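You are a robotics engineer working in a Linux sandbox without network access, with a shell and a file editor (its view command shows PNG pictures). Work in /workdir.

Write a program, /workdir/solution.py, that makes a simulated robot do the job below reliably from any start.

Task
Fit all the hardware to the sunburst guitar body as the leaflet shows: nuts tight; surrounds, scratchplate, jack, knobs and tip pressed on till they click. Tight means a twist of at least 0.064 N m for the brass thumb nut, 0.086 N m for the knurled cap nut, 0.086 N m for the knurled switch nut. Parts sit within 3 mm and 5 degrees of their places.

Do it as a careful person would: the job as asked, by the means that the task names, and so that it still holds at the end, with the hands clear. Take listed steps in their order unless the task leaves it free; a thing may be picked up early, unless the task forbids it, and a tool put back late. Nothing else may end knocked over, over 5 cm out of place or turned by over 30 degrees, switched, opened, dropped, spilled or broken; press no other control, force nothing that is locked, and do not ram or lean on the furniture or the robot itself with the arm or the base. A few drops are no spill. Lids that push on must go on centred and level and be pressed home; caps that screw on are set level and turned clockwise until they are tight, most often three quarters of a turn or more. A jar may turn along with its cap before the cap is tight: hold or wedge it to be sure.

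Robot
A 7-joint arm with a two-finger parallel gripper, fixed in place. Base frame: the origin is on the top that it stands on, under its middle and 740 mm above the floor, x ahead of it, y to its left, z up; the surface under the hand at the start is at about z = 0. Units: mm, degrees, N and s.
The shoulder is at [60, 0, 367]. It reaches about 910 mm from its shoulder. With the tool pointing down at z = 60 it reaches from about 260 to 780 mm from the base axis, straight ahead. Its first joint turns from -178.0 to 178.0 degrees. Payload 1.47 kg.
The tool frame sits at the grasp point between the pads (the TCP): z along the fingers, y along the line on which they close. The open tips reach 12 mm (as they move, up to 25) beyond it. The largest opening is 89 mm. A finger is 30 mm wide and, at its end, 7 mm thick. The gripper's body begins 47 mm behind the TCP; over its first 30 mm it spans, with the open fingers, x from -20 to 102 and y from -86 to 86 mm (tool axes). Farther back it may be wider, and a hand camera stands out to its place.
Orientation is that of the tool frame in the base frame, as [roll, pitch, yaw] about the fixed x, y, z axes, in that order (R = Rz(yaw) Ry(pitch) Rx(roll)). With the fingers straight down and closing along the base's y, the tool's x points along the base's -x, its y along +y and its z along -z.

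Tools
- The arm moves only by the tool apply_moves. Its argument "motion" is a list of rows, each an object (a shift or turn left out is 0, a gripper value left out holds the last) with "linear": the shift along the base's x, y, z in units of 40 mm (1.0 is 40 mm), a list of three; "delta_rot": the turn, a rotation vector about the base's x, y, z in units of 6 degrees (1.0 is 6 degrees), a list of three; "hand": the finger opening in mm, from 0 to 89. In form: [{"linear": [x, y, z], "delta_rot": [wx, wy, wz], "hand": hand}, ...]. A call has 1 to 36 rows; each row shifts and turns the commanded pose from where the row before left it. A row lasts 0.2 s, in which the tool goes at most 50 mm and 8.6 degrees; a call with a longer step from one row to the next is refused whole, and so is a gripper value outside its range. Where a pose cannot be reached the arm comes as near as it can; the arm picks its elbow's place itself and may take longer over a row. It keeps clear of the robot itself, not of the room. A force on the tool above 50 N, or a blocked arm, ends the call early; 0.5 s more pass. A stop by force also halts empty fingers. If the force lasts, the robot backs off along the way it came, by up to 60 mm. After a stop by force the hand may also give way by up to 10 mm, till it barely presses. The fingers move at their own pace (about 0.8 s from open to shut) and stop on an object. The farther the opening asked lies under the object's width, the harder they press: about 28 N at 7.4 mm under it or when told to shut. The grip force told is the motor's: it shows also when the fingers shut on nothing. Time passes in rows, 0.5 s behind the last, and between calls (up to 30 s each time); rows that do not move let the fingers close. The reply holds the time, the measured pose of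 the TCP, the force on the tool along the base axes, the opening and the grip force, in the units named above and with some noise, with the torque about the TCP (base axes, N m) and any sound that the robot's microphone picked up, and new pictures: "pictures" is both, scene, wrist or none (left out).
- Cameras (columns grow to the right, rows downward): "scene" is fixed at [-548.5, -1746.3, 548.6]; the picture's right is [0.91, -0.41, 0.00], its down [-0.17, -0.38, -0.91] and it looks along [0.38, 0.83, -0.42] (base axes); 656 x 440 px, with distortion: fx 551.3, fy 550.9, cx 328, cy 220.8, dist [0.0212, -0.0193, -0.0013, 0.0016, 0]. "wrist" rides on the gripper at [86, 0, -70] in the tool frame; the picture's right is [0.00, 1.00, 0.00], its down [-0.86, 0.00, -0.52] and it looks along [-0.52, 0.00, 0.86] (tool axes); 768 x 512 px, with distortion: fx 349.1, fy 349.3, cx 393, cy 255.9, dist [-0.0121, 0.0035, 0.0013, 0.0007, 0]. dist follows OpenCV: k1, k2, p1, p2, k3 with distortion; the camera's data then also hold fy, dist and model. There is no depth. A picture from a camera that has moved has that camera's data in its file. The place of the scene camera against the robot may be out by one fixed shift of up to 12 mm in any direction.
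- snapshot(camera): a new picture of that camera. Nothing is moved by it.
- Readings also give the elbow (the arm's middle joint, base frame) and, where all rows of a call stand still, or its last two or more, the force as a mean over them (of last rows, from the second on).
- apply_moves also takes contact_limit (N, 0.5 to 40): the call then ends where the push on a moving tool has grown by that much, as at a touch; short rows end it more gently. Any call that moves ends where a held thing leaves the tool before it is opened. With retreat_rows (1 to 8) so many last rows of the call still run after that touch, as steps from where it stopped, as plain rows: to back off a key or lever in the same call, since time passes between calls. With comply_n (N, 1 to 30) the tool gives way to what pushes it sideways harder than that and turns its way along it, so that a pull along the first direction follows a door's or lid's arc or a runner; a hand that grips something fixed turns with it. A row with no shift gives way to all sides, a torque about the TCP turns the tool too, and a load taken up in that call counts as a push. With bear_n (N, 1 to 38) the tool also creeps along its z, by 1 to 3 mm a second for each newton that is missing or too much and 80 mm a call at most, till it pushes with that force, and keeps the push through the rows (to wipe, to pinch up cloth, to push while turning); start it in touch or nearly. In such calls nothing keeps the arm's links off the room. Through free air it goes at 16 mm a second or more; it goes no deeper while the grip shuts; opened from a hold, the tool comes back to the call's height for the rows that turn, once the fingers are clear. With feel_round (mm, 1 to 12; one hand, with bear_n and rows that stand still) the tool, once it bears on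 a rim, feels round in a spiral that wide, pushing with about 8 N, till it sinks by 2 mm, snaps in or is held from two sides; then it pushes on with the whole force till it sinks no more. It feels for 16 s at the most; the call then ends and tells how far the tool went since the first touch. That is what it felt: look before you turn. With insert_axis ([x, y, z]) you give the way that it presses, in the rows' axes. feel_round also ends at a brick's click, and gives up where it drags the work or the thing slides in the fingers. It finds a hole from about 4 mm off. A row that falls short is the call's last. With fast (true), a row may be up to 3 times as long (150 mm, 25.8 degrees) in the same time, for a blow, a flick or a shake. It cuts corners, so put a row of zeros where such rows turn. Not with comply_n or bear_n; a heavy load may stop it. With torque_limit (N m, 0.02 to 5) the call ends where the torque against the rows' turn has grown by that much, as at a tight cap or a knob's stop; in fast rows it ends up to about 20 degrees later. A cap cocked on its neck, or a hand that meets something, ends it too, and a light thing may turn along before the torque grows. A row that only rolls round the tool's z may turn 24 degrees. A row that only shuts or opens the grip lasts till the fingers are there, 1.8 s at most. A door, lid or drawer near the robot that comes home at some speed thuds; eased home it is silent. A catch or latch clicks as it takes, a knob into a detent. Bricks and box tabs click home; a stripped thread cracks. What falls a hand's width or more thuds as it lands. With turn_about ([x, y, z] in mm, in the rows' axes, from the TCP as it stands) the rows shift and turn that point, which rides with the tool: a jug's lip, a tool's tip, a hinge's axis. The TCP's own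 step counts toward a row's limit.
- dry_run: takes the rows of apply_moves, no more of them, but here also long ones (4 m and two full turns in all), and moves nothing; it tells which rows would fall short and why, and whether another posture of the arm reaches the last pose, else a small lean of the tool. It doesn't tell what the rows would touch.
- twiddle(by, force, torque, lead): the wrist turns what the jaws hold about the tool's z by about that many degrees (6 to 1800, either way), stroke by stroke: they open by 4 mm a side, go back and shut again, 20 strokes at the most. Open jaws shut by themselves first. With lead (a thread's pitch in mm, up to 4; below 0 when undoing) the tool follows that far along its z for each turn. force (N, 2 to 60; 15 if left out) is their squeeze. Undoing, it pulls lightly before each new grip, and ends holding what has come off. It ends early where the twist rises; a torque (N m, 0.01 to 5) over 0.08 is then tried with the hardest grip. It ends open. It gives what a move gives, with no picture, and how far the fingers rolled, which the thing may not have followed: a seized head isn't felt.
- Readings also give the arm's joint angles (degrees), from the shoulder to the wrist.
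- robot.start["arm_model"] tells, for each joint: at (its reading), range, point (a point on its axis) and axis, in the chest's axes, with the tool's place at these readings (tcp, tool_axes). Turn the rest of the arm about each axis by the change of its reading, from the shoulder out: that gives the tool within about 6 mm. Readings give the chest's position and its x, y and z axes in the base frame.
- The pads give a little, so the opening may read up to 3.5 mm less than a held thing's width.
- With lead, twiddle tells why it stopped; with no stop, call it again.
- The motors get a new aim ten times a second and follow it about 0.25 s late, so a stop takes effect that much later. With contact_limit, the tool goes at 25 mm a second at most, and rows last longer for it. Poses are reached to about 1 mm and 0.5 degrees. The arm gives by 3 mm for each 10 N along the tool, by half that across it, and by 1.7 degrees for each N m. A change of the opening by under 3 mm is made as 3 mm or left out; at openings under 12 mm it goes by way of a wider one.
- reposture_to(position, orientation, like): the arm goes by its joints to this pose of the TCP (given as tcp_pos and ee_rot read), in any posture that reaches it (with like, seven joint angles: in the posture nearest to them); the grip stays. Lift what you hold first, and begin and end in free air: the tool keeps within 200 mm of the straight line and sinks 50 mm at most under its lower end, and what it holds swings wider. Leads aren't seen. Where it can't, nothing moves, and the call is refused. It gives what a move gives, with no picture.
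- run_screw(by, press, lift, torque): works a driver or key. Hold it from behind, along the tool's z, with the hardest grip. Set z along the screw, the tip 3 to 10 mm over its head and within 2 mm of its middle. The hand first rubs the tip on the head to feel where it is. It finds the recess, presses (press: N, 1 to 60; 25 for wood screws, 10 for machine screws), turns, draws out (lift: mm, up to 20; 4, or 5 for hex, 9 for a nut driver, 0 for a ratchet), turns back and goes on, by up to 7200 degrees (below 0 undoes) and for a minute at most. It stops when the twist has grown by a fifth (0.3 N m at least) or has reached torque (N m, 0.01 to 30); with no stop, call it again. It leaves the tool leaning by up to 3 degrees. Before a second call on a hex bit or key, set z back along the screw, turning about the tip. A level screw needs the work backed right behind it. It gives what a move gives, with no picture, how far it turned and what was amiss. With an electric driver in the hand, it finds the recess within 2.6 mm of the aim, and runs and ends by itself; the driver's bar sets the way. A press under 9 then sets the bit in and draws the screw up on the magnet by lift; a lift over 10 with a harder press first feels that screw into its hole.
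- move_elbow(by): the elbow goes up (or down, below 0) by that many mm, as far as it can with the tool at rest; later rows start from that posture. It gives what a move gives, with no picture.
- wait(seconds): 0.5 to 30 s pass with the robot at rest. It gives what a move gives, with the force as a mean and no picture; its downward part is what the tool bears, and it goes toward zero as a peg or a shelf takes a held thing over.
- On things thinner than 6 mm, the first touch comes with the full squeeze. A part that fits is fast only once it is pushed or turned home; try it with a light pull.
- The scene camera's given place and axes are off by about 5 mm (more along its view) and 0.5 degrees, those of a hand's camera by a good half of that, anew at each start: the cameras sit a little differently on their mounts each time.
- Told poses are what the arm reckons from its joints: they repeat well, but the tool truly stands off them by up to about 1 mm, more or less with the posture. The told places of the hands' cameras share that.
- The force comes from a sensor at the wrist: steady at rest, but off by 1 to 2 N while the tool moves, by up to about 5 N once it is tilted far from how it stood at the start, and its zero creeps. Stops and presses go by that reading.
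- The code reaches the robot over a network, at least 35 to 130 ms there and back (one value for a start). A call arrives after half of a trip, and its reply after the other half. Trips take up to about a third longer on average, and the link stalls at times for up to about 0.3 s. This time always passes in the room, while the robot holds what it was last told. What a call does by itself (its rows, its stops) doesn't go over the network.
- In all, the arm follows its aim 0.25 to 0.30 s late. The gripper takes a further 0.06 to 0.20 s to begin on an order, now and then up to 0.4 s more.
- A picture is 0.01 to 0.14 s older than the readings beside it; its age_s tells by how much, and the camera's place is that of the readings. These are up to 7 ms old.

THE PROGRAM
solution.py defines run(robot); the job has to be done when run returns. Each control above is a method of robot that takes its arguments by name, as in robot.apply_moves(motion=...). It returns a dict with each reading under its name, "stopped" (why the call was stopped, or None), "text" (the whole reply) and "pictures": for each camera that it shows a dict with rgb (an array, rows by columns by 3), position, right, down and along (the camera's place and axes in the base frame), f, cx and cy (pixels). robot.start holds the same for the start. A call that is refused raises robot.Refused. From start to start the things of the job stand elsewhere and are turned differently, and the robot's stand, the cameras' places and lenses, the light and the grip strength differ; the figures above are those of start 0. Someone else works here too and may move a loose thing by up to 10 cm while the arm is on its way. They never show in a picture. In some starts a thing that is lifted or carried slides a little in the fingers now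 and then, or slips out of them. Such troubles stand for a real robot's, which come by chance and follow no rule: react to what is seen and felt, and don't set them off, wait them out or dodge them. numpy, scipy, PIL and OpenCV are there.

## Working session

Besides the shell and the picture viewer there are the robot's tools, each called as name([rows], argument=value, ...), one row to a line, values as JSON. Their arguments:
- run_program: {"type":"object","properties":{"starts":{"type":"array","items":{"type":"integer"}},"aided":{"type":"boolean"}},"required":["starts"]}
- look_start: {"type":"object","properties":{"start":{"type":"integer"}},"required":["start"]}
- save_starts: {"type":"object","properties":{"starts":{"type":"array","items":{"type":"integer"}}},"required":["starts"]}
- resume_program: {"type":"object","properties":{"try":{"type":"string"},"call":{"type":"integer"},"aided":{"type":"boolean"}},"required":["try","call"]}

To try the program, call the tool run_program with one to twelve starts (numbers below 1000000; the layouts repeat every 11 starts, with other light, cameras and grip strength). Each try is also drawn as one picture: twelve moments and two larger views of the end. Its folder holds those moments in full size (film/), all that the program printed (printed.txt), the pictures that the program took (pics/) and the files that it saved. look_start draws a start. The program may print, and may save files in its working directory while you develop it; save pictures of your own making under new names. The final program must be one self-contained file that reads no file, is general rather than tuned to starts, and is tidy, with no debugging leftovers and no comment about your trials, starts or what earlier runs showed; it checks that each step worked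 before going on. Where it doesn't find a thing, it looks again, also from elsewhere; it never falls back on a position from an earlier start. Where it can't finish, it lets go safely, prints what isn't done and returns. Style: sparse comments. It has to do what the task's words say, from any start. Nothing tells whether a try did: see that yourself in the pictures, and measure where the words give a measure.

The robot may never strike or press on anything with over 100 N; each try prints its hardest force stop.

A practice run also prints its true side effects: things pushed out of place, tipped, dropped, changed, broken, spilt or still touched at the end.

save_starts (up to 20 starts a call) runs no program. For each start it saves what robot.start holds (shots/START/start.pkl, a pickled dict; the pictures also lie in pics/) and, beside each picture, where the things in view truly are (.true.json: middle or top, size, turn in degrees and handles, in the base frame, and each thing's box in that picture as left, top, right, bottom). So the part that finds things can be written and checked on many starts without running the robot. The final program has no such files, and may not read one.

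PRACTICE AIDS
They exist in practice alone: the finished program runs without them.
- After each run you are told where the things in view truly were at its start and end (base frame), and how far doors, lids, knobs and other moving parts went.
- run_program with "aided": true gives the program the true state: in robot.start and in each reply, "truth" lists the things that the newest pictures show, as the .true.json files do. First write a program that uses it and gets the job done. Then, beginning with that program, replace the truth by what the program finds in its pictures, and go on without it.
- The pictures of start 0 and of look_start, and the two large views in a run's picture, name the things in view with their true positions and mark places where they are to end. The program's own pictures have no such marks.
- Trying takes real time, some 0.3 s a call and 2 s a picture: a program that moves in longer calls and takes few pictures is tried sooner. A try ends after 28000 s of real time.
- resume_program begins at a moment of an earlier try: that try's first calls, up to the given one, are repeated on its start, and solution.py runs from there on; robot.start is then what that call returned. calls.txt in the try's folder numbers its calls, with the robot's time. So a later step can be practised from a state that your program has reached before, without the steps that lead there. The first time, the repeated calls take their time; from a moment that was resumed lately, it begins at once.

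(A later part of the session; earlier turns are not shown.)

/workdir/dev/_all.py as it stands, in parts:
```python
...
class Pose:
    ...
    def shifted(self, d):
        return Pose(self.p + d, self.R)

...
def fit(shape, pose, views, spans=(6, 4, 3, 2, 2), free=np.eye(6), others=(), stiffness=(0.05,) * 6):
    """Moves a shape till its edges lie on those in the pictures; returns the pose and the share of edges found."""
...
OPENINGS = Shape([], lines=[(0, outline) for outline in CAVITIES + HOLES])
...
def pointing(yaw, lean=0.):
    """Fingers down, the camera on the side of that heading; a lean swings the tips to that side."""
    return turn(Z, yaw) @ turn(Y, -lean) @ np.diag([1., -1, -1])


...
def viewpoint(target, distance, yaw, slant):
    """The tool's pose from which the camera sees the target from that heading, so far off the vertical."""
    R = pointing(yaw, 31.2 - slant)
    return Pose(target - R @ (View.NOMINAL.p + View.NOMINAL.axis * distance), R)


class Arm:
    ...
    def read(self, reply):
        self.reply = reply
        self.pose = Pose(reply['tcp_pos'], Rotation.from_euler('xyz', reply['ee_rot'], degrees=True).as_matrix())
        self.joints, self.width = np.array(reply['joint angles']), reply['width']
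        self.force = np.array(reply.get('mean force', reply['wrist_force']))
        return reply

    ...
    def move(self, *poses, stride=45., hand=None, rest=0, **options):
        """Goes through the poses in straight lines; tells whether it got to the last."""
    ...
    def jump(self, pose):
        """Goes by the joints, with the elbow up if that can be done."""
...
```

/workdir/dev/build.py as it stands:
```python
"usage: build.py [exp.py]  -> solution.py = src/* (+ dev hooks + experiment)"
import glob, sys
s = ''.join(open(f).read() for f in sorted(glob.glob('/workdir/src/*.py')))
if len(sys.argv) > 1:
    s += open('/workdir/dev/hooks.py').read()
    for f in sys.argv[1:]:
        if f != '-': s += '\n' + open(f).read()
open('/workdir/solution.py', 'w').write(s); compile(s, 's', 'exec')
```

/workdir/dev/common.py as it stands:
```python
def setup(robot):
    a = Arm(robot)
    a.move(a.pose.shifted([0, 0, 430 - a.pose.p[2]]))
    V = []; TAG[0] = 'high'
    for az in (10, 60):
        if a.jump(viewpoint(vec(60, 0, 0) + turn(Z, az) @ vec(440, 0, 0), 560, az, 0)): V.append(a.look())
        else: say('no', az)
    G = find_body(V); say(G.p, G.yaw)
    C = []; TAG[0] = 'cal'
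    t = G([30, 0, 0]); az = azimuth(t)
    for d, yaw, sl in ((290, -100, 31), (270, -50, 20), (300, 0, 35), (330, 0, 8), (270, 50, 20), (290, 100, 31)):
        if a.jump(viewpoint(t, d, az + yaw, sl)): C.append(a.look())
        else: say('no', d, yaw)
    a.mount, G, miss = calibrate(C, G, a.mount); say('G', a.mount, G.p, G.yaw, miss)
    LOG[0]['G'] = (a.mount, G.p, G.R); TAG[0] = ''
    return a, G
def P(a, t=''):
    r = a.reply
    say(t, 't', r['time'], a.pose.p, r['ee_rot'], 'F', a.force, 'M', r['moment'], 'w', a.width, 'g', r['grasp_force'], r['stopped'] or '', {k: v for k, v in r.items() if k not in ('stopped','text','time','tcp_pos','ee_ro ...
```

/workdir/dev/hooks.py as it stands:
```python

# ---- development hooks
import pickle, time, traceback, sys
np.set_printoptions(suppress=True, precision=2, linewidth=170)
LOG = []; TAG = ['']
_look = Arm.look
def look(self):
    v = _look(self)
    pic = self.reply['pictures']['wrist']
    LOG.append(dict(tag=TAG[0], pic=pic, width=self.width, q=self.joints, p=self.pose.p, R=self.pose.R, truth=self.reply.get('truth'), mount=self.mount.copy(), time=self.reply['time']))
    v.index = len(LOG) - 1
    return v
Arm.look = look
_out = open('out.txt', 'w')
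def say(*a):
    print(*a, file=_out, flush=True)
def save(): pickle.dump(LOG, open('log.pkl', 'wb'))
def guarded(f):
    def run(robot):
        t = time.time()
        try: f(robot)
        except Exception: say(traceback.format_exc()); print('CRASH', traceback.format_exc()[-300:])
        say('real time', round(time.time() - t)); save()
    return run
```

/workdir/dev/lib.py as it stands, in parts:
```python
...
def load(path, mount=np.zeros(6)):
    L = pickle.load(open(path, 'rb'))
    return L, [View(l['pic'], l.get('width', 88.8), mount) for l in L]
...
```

View /workdir/pics/t.jpg

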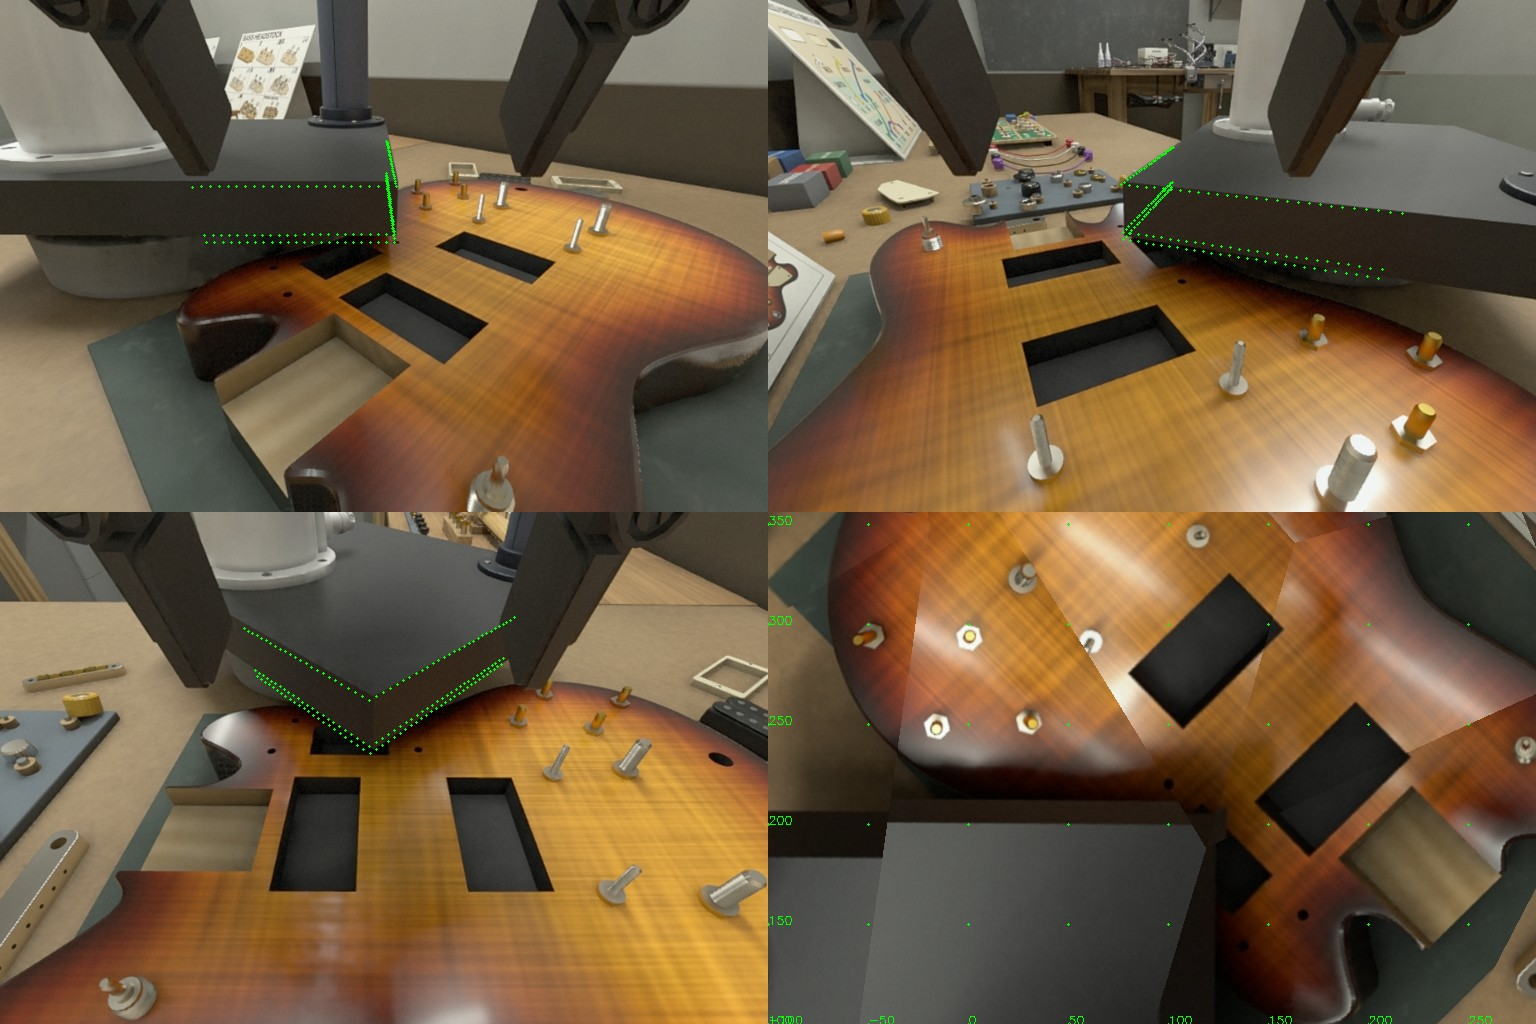

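```bash
cd /workdir
tail -22 runs/009_start3/calls.txt | head -14; wc -l runs/009_start3/calls.txt
python3 - <<'EOF'
s=open('/workdir/dev/hooks.py').read()
s=s.replace("""        t = time.time()
        try: f(robot)""","""        t = time.time()
        if 'arm_model' not in robot.start:
            robot.start['arm_model'] = pickle.load(open('/workdir/shots/0/start.pkl', 'rb'))['arm_model']
        try: f(robot)""")
open('/workdir/dev/hooks.py','w').write(s)
EOF
cat > dev/x2.py <<'EOF'
@guarded
def run(robot):
    a = Arm(robot); P(a, 'start')
    a.mount, p, R = pickle.load(open('/workdir/runs/009_start3/log.pkl', 'rb'))[0]['G']; G = Pose(p, R)
    R = pointing(G.yaw + 90)
    a.jump(Pose(p + [0, 0, 130], R))
    a.move(a.aim, hand=0, rest=3)
    a.move(Pose(p + [0, 0, 40], R)); a.move(Pose(p + [0, 0, 13], R), contact_limit=5, stride=5); P(a, 'in')
    for lim in (18, 30, 38):
        a.move(a.aim.shifted(G.R @ [-25, 0, 0]), contact_limit=lim, stride=2); P(a, 'push'); say(a.reply['stop_force'] if 'stop_force' in a.reply else a.reply['text'][-200:])
    a.move(a.aim.shifted(G.R @ [4, 0, 0])); a.move(a.aim.shifted([0, 0, 110])); a.move(a.aim, hand=89)
    a.jump(viewpoint(G([30, 0, 0]), 300, 45, 20)); g, s = fit(OPENINGS, G, [a.look()], (30, 20, 12, 8, 4, 2), np.eye(6)[[0, 1, 5]]); say(g.p, g.yaw, s)
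EOF
python3 dev/build.py dev/common.py dev/x2.py
```

```text
38 38.5 s dry_run
39 38.8 s dry_run
40 38.9 s dry_run
41 39.0 s dry_run
42 39.1 s dry_run
43 39.2 s dry_run
44 39.3 s dry_run
45 41.7 s apply_moves
46 42.7 s apply_moves
47 44.3 s apply_moves
48 45.2 s apply_moves
49 47.1 s apply_moves
50 48.2 s wait
51 49.5 s apply_moves
59 runs/009_start3/calls.txt
```

resume_program(try="runs/009_start3", call=24, aided=true)

```text
start 3: the program ran to its end; ended at 58 s after 12 calls; force stops 0; side effects: none; picture: runs/010_start3/film.png
truly, at the start (base frame, mm): guitar bridge middle [230.0, -130.0, 7.0], turned 68.0 degrees; guitar tailpiece middle [320.0, 128.0, 7.0], turned -45.0 degrees; black humbucker middle [-145.0, 383.0, 13.0], turned -22.0 degrees; blue block battery middle [484.0, 258.0, 9.0], turned 116.0 degrees; black switch washer middle [401.0, -29.0, 18.0], turned -45.0 degrees; brass thumb nut middle [340.0, -89.0, 13.0], turned -41.0 degrees; knurled cap nut middle [354.0, -42.0, 16.0], turned -62.0 degrees; cream pickup surround middle [-264.0, 354.0, 4.0], turned 80.0 degrees; cream scratchplate middle [527.0, 75.0, 7.0], turned 167.0 degrees; knurled switch nut middle [327.0, 65.0, 14.0], turned -45.0 degrees; amber switch tip middle [471.0, 196.0, 6.0], turned 65.0 degrees; gold volume knob middle [481.0, 143.0, 8.0], turned -28.0 degrees; gold volume knob middle [239.0, -38.0, 21.0], turned 45.0 degrees; black tone knob middle [427.0, -68.0, 8.0], turned 138.0 degrees; black tone knob middle [351.0, 23.0, 18.0], turned -160.0 degrees; round jack cup middle [369.0, 103.0, 21.0], turned 17.0 degrees
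truly, at the end (base frame, mm): guitar bridge middle [230.0, -130.0, 7.0], turned 68.0 degrees; guitar tailpiece middle [320.0, 128.0, 7.0], turned -45.0 degrees; nickel humbucker middle [-92.0, 461.0, 13.0], turned 17.0 degrees; black humbucker middle [-145.0, 383.0, 13.0], turned -22.0 degrees; blue block battery middle [484.0, 258.0, 9.0], turned 116.0 degrees; black switch washer middle [401.0, -29.0, 18.0], turned -45.0 degrees; brass thumb nut middle [304.0, -74.0, 13.0], turned -40.0 degrees; knurled cap nut middle [292.0, -13.0, 16.0], turned -52.0 degrees; brass thumb nut middle [340.0, -89.0, 13.0], turned -41.0 degrees; knurled cap nut middle [354.0, -42.0, 16.0], turned -62.0 degrees; cream pickup surround middle [-264.0, 354.0, 4.0], turned 80.0 degrees; cream pickup surround middle [-188.0, 525.0, 4.0], turned -16.0 degrees; cream scratchplate middle [527.0, 75.0, 7.0], turned 167.0 degrees; knurled switch nut middle [327.0, 65.0, 14.0], turned -45.0 degrees; amber switch tip middle [471.0, 196.0, 6.0], turned 65.0 degrees; gold volume knob middle [481.0, 143.0, 8.0], turned -28.0 degrees
```

```bash
cd /workdir; cat runs/010_start3/out.txt; ls runs/010_start3 runs
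```

```text
start t 37.1 [118.8 285.9 175.8] [-180.0, 0.0, 44.7] F [0.1 0.1 0. ] M [-0.01, 0.01, 0.0] w 88.8 g 0.0  {'arm_model': {'at': [-33.98, -4.65, 4.83, 122.28, 0.44, 62.3, 150.61], 'range': [[-175.0, 175.0], [-116.0, 118.0], [-175.0, 175.0], [-3.0, 181.0], [-175.0, 175.0], [-95.0, 178.0], [-175.0, 175.0]], 'point': [[60.0, 0.0, 0.0], [60.0, 0.0, 0.0], [40.3, 13.3, 292.1], [86.0, -12.2, 296.3], [382.0, -178.2, 206.1], [382.0, -178.2, 206.1], [448.3, -215.5, 109.1]], 'axis': [[0.0, 0.0, 1.0], [0.559, 0.8292, 0.0], [-0.0673, 0.0454, 0.9967], [0.4874, 0.8731, -0.0068], [0.7719, -0.4346, -0.464], [0.4906, 0.8714, -0.0001], [0.0008, -0.0005, -1.0]], 'slides': [False, False, False, False, False, False, False], 'tcp': [448.4, -215.6, -40.7], 'tool_axes': [[-1.0, -0.0003, -0.0008], [-0.0003, 1.0, -0.0005], [0.0008, -0.0005, -1.0]]}}
in t 43.1 [118.9 286.5  58.6] [180.0, 0.1, 44.7] F [0.  0.1 0.2] M [0.01, 0.0, 0.01] w 0.0 g 22.7  
push t 45.6 [114.3 291.6  58.4] [179.8, 0.0, 44.6] F [0.2 0.  0.1] M [0.01, 0.04, 0.0] w 0.0 g 22.8 stopped in row 9: the force on the tool changed by as much as was asked; the commanded pose now lies on the row's line, as far along as the tool got {'stopped in row 9': "the force on the tool changed by as much as was asked; the commanded pose now lies on the row's line, as far along as the tool got"}
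[[1.0, 0.0, 0.0], [0.0, 1.0, 0.0], [0.0, 0.0, 1.0]]
stopped in row 9: the force on the tool changed by as much as was asked; the commanded pose now lies on the row's line, as far along as the tool got
push t 48.8 [102.3 301.4  57.4] [179.2, 0.5, 44.1] F [ 12.6 -11.6   4.1] M [-0.13, -0.09, 0.12] w 0.0 g 21.9  
0.1, 6.5, 38.3]
elbow: [75.0, 121.0, 639.1]
joints allow a turn about the tool's z of: [180.0, -260.0]
chest position: [0.1, 0.2, 367.0]
chest axes: [[1.0, 0.0, 0.0], [0.0, 1.0, 0.0], [0.0, 0.0, 1.0]]
push t 52.0 [ 85.8 319.5  57.5] [179.2, 0.4, 44.0] F [ 12.9 -11.1   4.1] M [-0.15, -0.03, 0.0] w 0.0 g 23.0  
0.1, 8.1, 41.8]
elbow: [68.1, 127.9, 634.9]
joints allow a turn about the tool's z of: [170.0, -270.0]
chest position: [0.1, 0.2, 367.0]
chest axes: [[1.0, 0.0, 0.0], [0.0, 1.0, 0.0], [0.0, 0.0, 1.0]]
[121.   290.44  45.3 ] -44.041968757374775 0.2279408363455948
real time 18
runs:
002_start1
003_start1
004_start0
005_start0
005_start1
005_start10
005_start2
005_start3
005_start4
005_start5
005_start6
005_start7
005_start8
005_start9
006_start1
007_start2
008_start10
009_start3
010_start3

runs/010_start3:
calls.txt
film
film.png
log.pkl
out.txt
pics
printed.txt
solution.py
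```

```bash
cd /workdir; cat src/a_geom.py src/b_vision.py
```

```text
"""Fits the hardware to the sunburst guitar body, in the leaflet's order."""
import itertools
import math

import cv2
import numpy as np
from scipy import ndimage
from scipy.optimize import least_squares
from scipy.spatial.transform import Rotation

X, Y, Z = np.eye(3)


# ---------------------------------------------------------------- geometry

def vec(*values):
    return np.array(values, float)


def unit(v):
    return v / np.maximum(np.linalg.norm(v, axis=-1, keepdims=True), 1e-9)


def norm(v):
    return float(np.linalg.norm(v))


def turn(axis, degrees):
    return cv2.Rodrigues(unit(np.asarray(axis, float)) * math.radians(degrees))[0]


def rotvec(R):
    return Rotation.from_matrix(R).as_rotvec(degrees=True)


def from_rotvec(degrees):
    return cv2.Rodrigues(np.radians(np.asarray(degrees, float)))[0]


def wrap(degrees, period=360):
    return (degrees + period / 2) % period - period / 2


def heading(v):
    return math.degrees(math.atan2(v[1], v[0]))


def angle(a, b):
    return math.degrees(math.atan2(norm(np.cross(a, b)), np.dot(a, b)))


def swing(a, b):
    """The least rotation that takes direction a to direction b."""
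    axis = np.cross(a, b)
    if norm(axis) < 1e-9:
        axis = np.cross(a, X if abs(a[0]) < 0.9 else Y)
    return turn(axis, angle(a, b))


class Pose:
    def __init__(self, p=(0, 0, 0), R=np.eye(3)):
        self.p, self.R = np.array(p, float), np.array(R, float)

    def __matmul__(self, other):
        return Pose(self(other.p), self.R @ other.R)

    def __call__(self, points):
        return np.asarray(points, float) @ self.R.T + self.p

    def inv(self):
        return Pose(-self.p @ self.R, self.R.T)

    def local(self, points):
        return (np.asarray(points, float) - self.p) @ self.R

    def shifted(self, d):
        return Pose(self.p + d, self.R)

    def nudged(self, step):
        return Pose(self.p + step[:3], from_rotvec(step[3:]) @ self.R)

    @property
    def axis(self):
        return self.R[:, 2]

    @property
    def yaw(self):
        return heading(self.R[:, 0])

    @property
    def tilt(self):
        return angle(self.axis, Z)


def flat(x, y, z, yaw=0.):
    return Pose((x, y, z), turn(Z, yaw))


# ---------------------------------------------------------------- solid models

def circle(r, x=0., y=0.):
    a = np.linspace(0, 2 * math.pi, 48, endpoint=False)
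    return np.c_[x + r * np.cos(a), y + r * np.sin(a)]


def box(dx, dy, x=0., y=0., r=0.):
    corners = np.array([[1, 1], [-1, 1], [-1, -1], [1, -1]]) * [dx / 2 - r, dy / 2 - r] + [x, y]
    if not r:
        return corners
    a = np.radians(np.arange(4)[:, None] * 90 + np.linspace(0, 90, 7))
    return (corners[:, None] + r * np.stack([np.cos(a), np.sin(a)], -1)).reshape(-1, 2)


def resample(outline, spacing):
    """Evenly spread points and tangents along a closed outline."""
    side = np.roll(outline, -1, 0) - outline
    length = np.linalg.norm(side, axis=1)
    ends = np.cumsum(length)
    count = max(8, round(ends[-1] / spacing))
    s = (np.arange(count) + 0.5) * ends[-1] / count
    i = np.searchsorted(ends, s)
    return outline[i] + side[i] * (1 - (ends[i] - s) / length[i])[:, None], unit(side[i])


class Shape:
    """A stack of prisms (z0, z1, outline), less its hollows, with lines drawn on it (z, outline)."""
    CELL = 0.5
    MARCH = vec(1.2, 2, 3, 4, 5.5, 7, 9, 12, 15, 19, 24, 30)

    def __init__(self, solids, hollows=(), lines=(), spacing=2.):
        self.solids, self.spacing = solids, spacing
        prisms = list(solids) + list(hollows)
        rims = [(z, o) for z0, z1, o in prisms for z in (z0, z1)] + list(lines)
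        points, tangents = [], []
        for z, outline in rims:
            p, t = resample(outline, spacing)
            points.append(np.c_[p, np.full(len(p), z)])
            tangents.append(np.c_[t, np.zeros(len(t))])
        self.points, self.tangents = np.vstack(points), np.vstack(tangents)
        self.low, self.high = self.points.min(0), self.points.max(0)
        self.centre = (self.low + self.high) / 2
        self.radius = float(np.linalg.norm(self.points - self.centre, axis=1).max())
        self.walls = []
        for z0, z1, outline in prisms:
            side = unit(np.roll(outline, -1, 0) - outline)
            sharp = (side * np.roll(side, 1, 0)).sum(1) < 0.7
            count = round((z1 - z0) / spacing)
            if count:
                heights = z0 + (np.arange(count) + 0.5) * (z1 - z0) / count
                self.walls.append((outline, side[:, ::-1] * [1, -1], sharp, heights))
        self.origin = self.low - 2 * self.CELL
        size = np.ceil((self.high - self.origin) / self.CELL).astype(int) + 3
        self.cells = np.zeros(size[[2, 1, 0]], bool)
        for value, group, margin in ((True, solids, 0.3), (False, hollows, -0.3)):
            for z0, z1, outline in group:
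                mask = np.zeros(size[[1, 0]], np.uint8)
                cv2.fillPoly(mask, [np.round((outline - self.origin[:2]) / self.CELL * 16).astype(np.int32)], 1, shift=4)
                z = self.origin[2] + np.arange(size[2]) * self.CELL
                layers = (z > z0 - 0.3) & (z < z1 + 0.3) if not value else (z >= z0 - 0.25) & (z <= z1 + 0.25)
                self.cells[np.ix_(layers)] = np.where(mask > 0, value, self.cells[layers])
        self.core = ndimage.binary_erosion(self.cells)

    def holds(self, points):
        i = np.clip(np.round((points - self.origin) / self.CELL).astype(int), 0, vec(*self.core.shape[::-1]).astype(int) - 1)
        return self.core[i[..., 2], i[..., 1], i[..., 0]]

    def edges(self, eye):
        """Points and tangents of the edges seen from eye, all in the shape's own frame."""
        points, tangents = [self.points], [self.tangents]
        for outline, normals, sharp, heights in self.walls:
            front = ((eye[:2] - outline) * normals).sum(1) > 0
            for corner in outline[sharp | (front != np.roll(front, 1))]:
                points.append(np.c_[np.tile(corner, (len(heights), 1)), heights])
                tangents.append(np.tile(Z, (len(heights), 1)))
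        points, tangents = np.vstack(points), np.vstack(tangents)
        way = unit(eye - points)
        seen = ~self.holds(points[:, None] + way[:, None] * self.MARCH[:, None]).any(1)
        seen &= np.abs((way * tangents).sum(1)) < 0.97
        return points[seen], tangents[seen]


# ---------------------------------------------------------------- pictures

def reach(width):
    """How far the fingertips stand beyond the TCP at this opening."""
    return math.sqrt(55 ** 2 - (width / 2 - 8.9) ** 2) - 30


def finger_blocks(width):
    """Corner points of the pad, knuckle and link of either finger, in the tool frame."""
    tip, y = reach(width), width / 2
    pad = list(itertools.product((-15.5, 15.5), (y - 0.3, y + 7.3), (tip + 0.3, tip - 50)))
    knuckle = list(itertools.product((-15.5, 15.5), (y, y + 13), (tip - 18, tip - 60)))
    link = list(itertools.product((-19, 19), (y + 3, y + 21), (tip - 42, tip - 60)))
    link += list(itertools.product((-19, 19), (15, y + 48), (-62, -70)))
    return [vec(*block) * [1, side, 1] for block in (pad, knuckle, link) for side in (1, -1)]


class View:
    """One picture of the wrist camera. The mount is its correction: three shifts and three turns."""
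    NOMINAL = Pose((86, 0, -70), vec((0, -0.8557, -0.5175), (1, 0, 0), (0, -0.5175, 0.8557)))

    def __init__(self, picture, width, mount):
        self.rgb, self.width = picture['rgb'], width
        self.size = vec(*self.rgb.shape[1::-1])
        self.focal = vec(picture['f'], picture.get('fy', picture['f']))
        self.middle = vec(picture['cx'], picture['cy'])
        self.lens = np.array(picture.get('dist', np.zeros(5)), float)
        u, _, v = np.linalg.svd(vec(picture['right'], picture['down'], picture['along']).T)
        self.told = Pose(picture['position'], u @ v)
        self.tool = self.told @ self.NOMINAL.inv()
        self.image = cv2.GaussianBlur(np.sqrt(self.rgb.astype(np.float32) + 8) * 16, (0, 0), 0.8)
        self.calibrate(mount)

    def calibrate(self, mount, mask=True):
        self.pose = self.told @ Pose(mount[:3], from_rotvec(mount[3:]))
        if mask:
            hidden = np.zeros(self.rgb.shape[:2], np.uint8)
            for block in finger_blocks(self.width):
                cv2.fillConvexPoly(hidden, cv2.convexHull(self.project(self.tool(block)).astype(np.int32)), 1)
            hidden[-14:] = hidden[:2] = hidden[:, :2] = hidden[:, -2:] = 1
            self.margin = cv2.distanceTransform(1 - hidden, cv2.DIST_L2, 3)

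    def project(self, points):
        q = self.pose.local(points)
        depth = np.maximum(q[..., 2], 1.)
        x, y = q[..., 0] / depth, q[..., 1] / depth
        k1, k2, p1, p2, k3 = self.lens
        r2 = np.minimum(x * x + y * y, 4)
        gain = 1 + r2 * (k1 + r2 * (k2 + r2 * k3))
        return np.stack([x * gain + 2 * p1 * x * y + p2 * (r2 + 2 * x * x),
                         y * gain + p1 * (r2 + 2 * y * y) + 2 * p2 * x * y], -1) * self.focal + self.middle

    def clearance(self, pixels):
        """Distance in pixels from the fingers and from the picture's border."""
        i = np.clip(pixels + 0.5, 0, self.size - 1).astype(int)
        return self.margin[i[..., 1], i[..., 0]]

    def scale(self, point):
        """Pixels per millimetre at that point."""
        return self.focal[0] / max(self.pose.local(point)[2], 1.)

    def sample(self, pixels, image=None):
        pixels = pixels.astype(np.float32)
        return cv2.remap(self.image if image is None else image, pixels[..., 0], pixels[..., 1],
                         cv2.INTER_LINEAR, borderMode=cv2.BORDER_REPLICATE)

    def outline(self, shape, pose, others=()):
        """The shape's visible edge points in space and in the picture, with their normals there."""
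        points, tangents = shape.edges(pose.local(self.pose.p))
        points, tangents = pose(points), tangents @ pose.R.T
        pixels = self.project(points)
        seen = self.clearance(pixels) > 2
        way = unit(self.pose.p - points)
        for other, at in others:
            offset = at(other.centre) - points
            along = (offset * way).sum(1)
            near = seen & (np.linalg.norm(offset - along[:, None] * way, axis=1) < other.radius)
            if near.any():
                steps = np.maximum(along[near, None] + np.linspace(-1, 1, 40) * other.radius, 1.)
                seen[near] = ~other.holds(at.local(points[near, None] + way[near, None] * steps[..., None])).any(1)
        points, tangents, pixels = points[seen], tangents[seen], pixels[seen]
        run = (self.project(points + 0.1 * tangents) - pixels) * 10
        weights = np.minimum(np.linalg.norm(run, axis=1) / self.scale(pose.p), 1)
        return points, pixels, unit(run)[:, ::-1] * [1, -1], weights

    def match(self, pixels, normals, span):
        """For each point, the offset along its normal to the likeliest edge, and that edge's worth (0 to 1)."""
        steps = np.arange(-math.ceil(span) - 2, math.ceil(span) + 2.1, 0.5)
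        line = pixels[:, None] + normals[:, None] * steps[:, None]
        side = normals[:, None, ::-1] * [1, -1]
        left, mid, right = self.sample(line - side), self.sample(line), self.sample(line + side)
        profile = (left + mid + right) / 3
        across = np.linalg.norm(profile[:, 3:] - profile[:, :-3], axis=2) / 1.5
        along = np.linalg.norm(right - left, axis=2) / 2
        along = (along[:, 1:-2] + along[:, 2:-1]) / 2
        steps = steps[1:-2] + 0.25
        before, here, after = across[:, :-2], across[:, 1:-1], across[:, 2:]
        worth = here ** 2 / (here ** 2 + 3 * along[:, 1:-1] ** 2 + 4 ** 2)
        worth *= (here >= before) & (here > after) & (self.clearance(line[:, 2:-3]) > 1)
        offsets = steps[1:-1] + 0.25 * (after - before) / np.maximum(2 * here - before - after, 1e-3)
        offsets = np.where(worth > 0, offsets, 0)
        best = np.argmax(worth * (1 + here / 40) ** 0.5 * np.exp(-0.5 * (offsets / (0.6 * span)) ** 2), 1)
        rows = np.arange(len(best))
        return offsets[rows, best], worth[rows, best]


def fit(shape, pose, views, spans=(6, 4, 3, 2, 2), free=np.eye(6), others=(), stiffness=(0.05,) * 6):
    """Moves a shape till its edges lie on those in the pictures; returns the pose and the share of edges found."""
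    start, score = pose, 0.
    for span in spans:
        rows, errors, weights, total = [], [], [], 1e-6
        for view in views:
            points, pixels, normals, weight = view.outline(shape, pose, others)
            if len(points) < 4:
                continue
            offsets, worth = view.match(pixels, normals, span)
            q = view.pose.local(points)
            slope = np.c_[normals, -(normals * q[:, :2]).sum(1) / q[:, 2]] * view.focal[0] / q[:, 2:]
            slope = slope @ view.pose.R.T
            rows.append(np.c_[slope, np.radians(np.cross(points - pose.p, slope))])
            errors.append(offsets)
            weights.append(weight * worth)
            total += weight.sum()
        if not rows:
            return pose, 0.
        rows, errors, weights = np.vstack(rows) @ free.T, np.concatenate(errors), np.concatenate(weights)
        gone = free @ np.r_[pose.p - start.p, rotvec(pose.R @ start.R.T)]
        spring = np.abs(free) @ np.asarray(stiffness, float)
        step = np.zeros(len(free))
        for _ in range(4):
            w = weights / (1 + ((errors - rows @ step) / (0.3 * span)) ** 2)
            step = np.linalg.solve(rows.T @ (rows * w[:, None]) + np.diag(spring + 0.3), rows.T @ (w * errors) - spring * gone)
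        score = float((weights * np.exp(-0.5 * ((errors - rows @ step) / 0.8) ** 2)).sum() / total)
        pose = pose.nudged(step @ free)
    return pose, score
```

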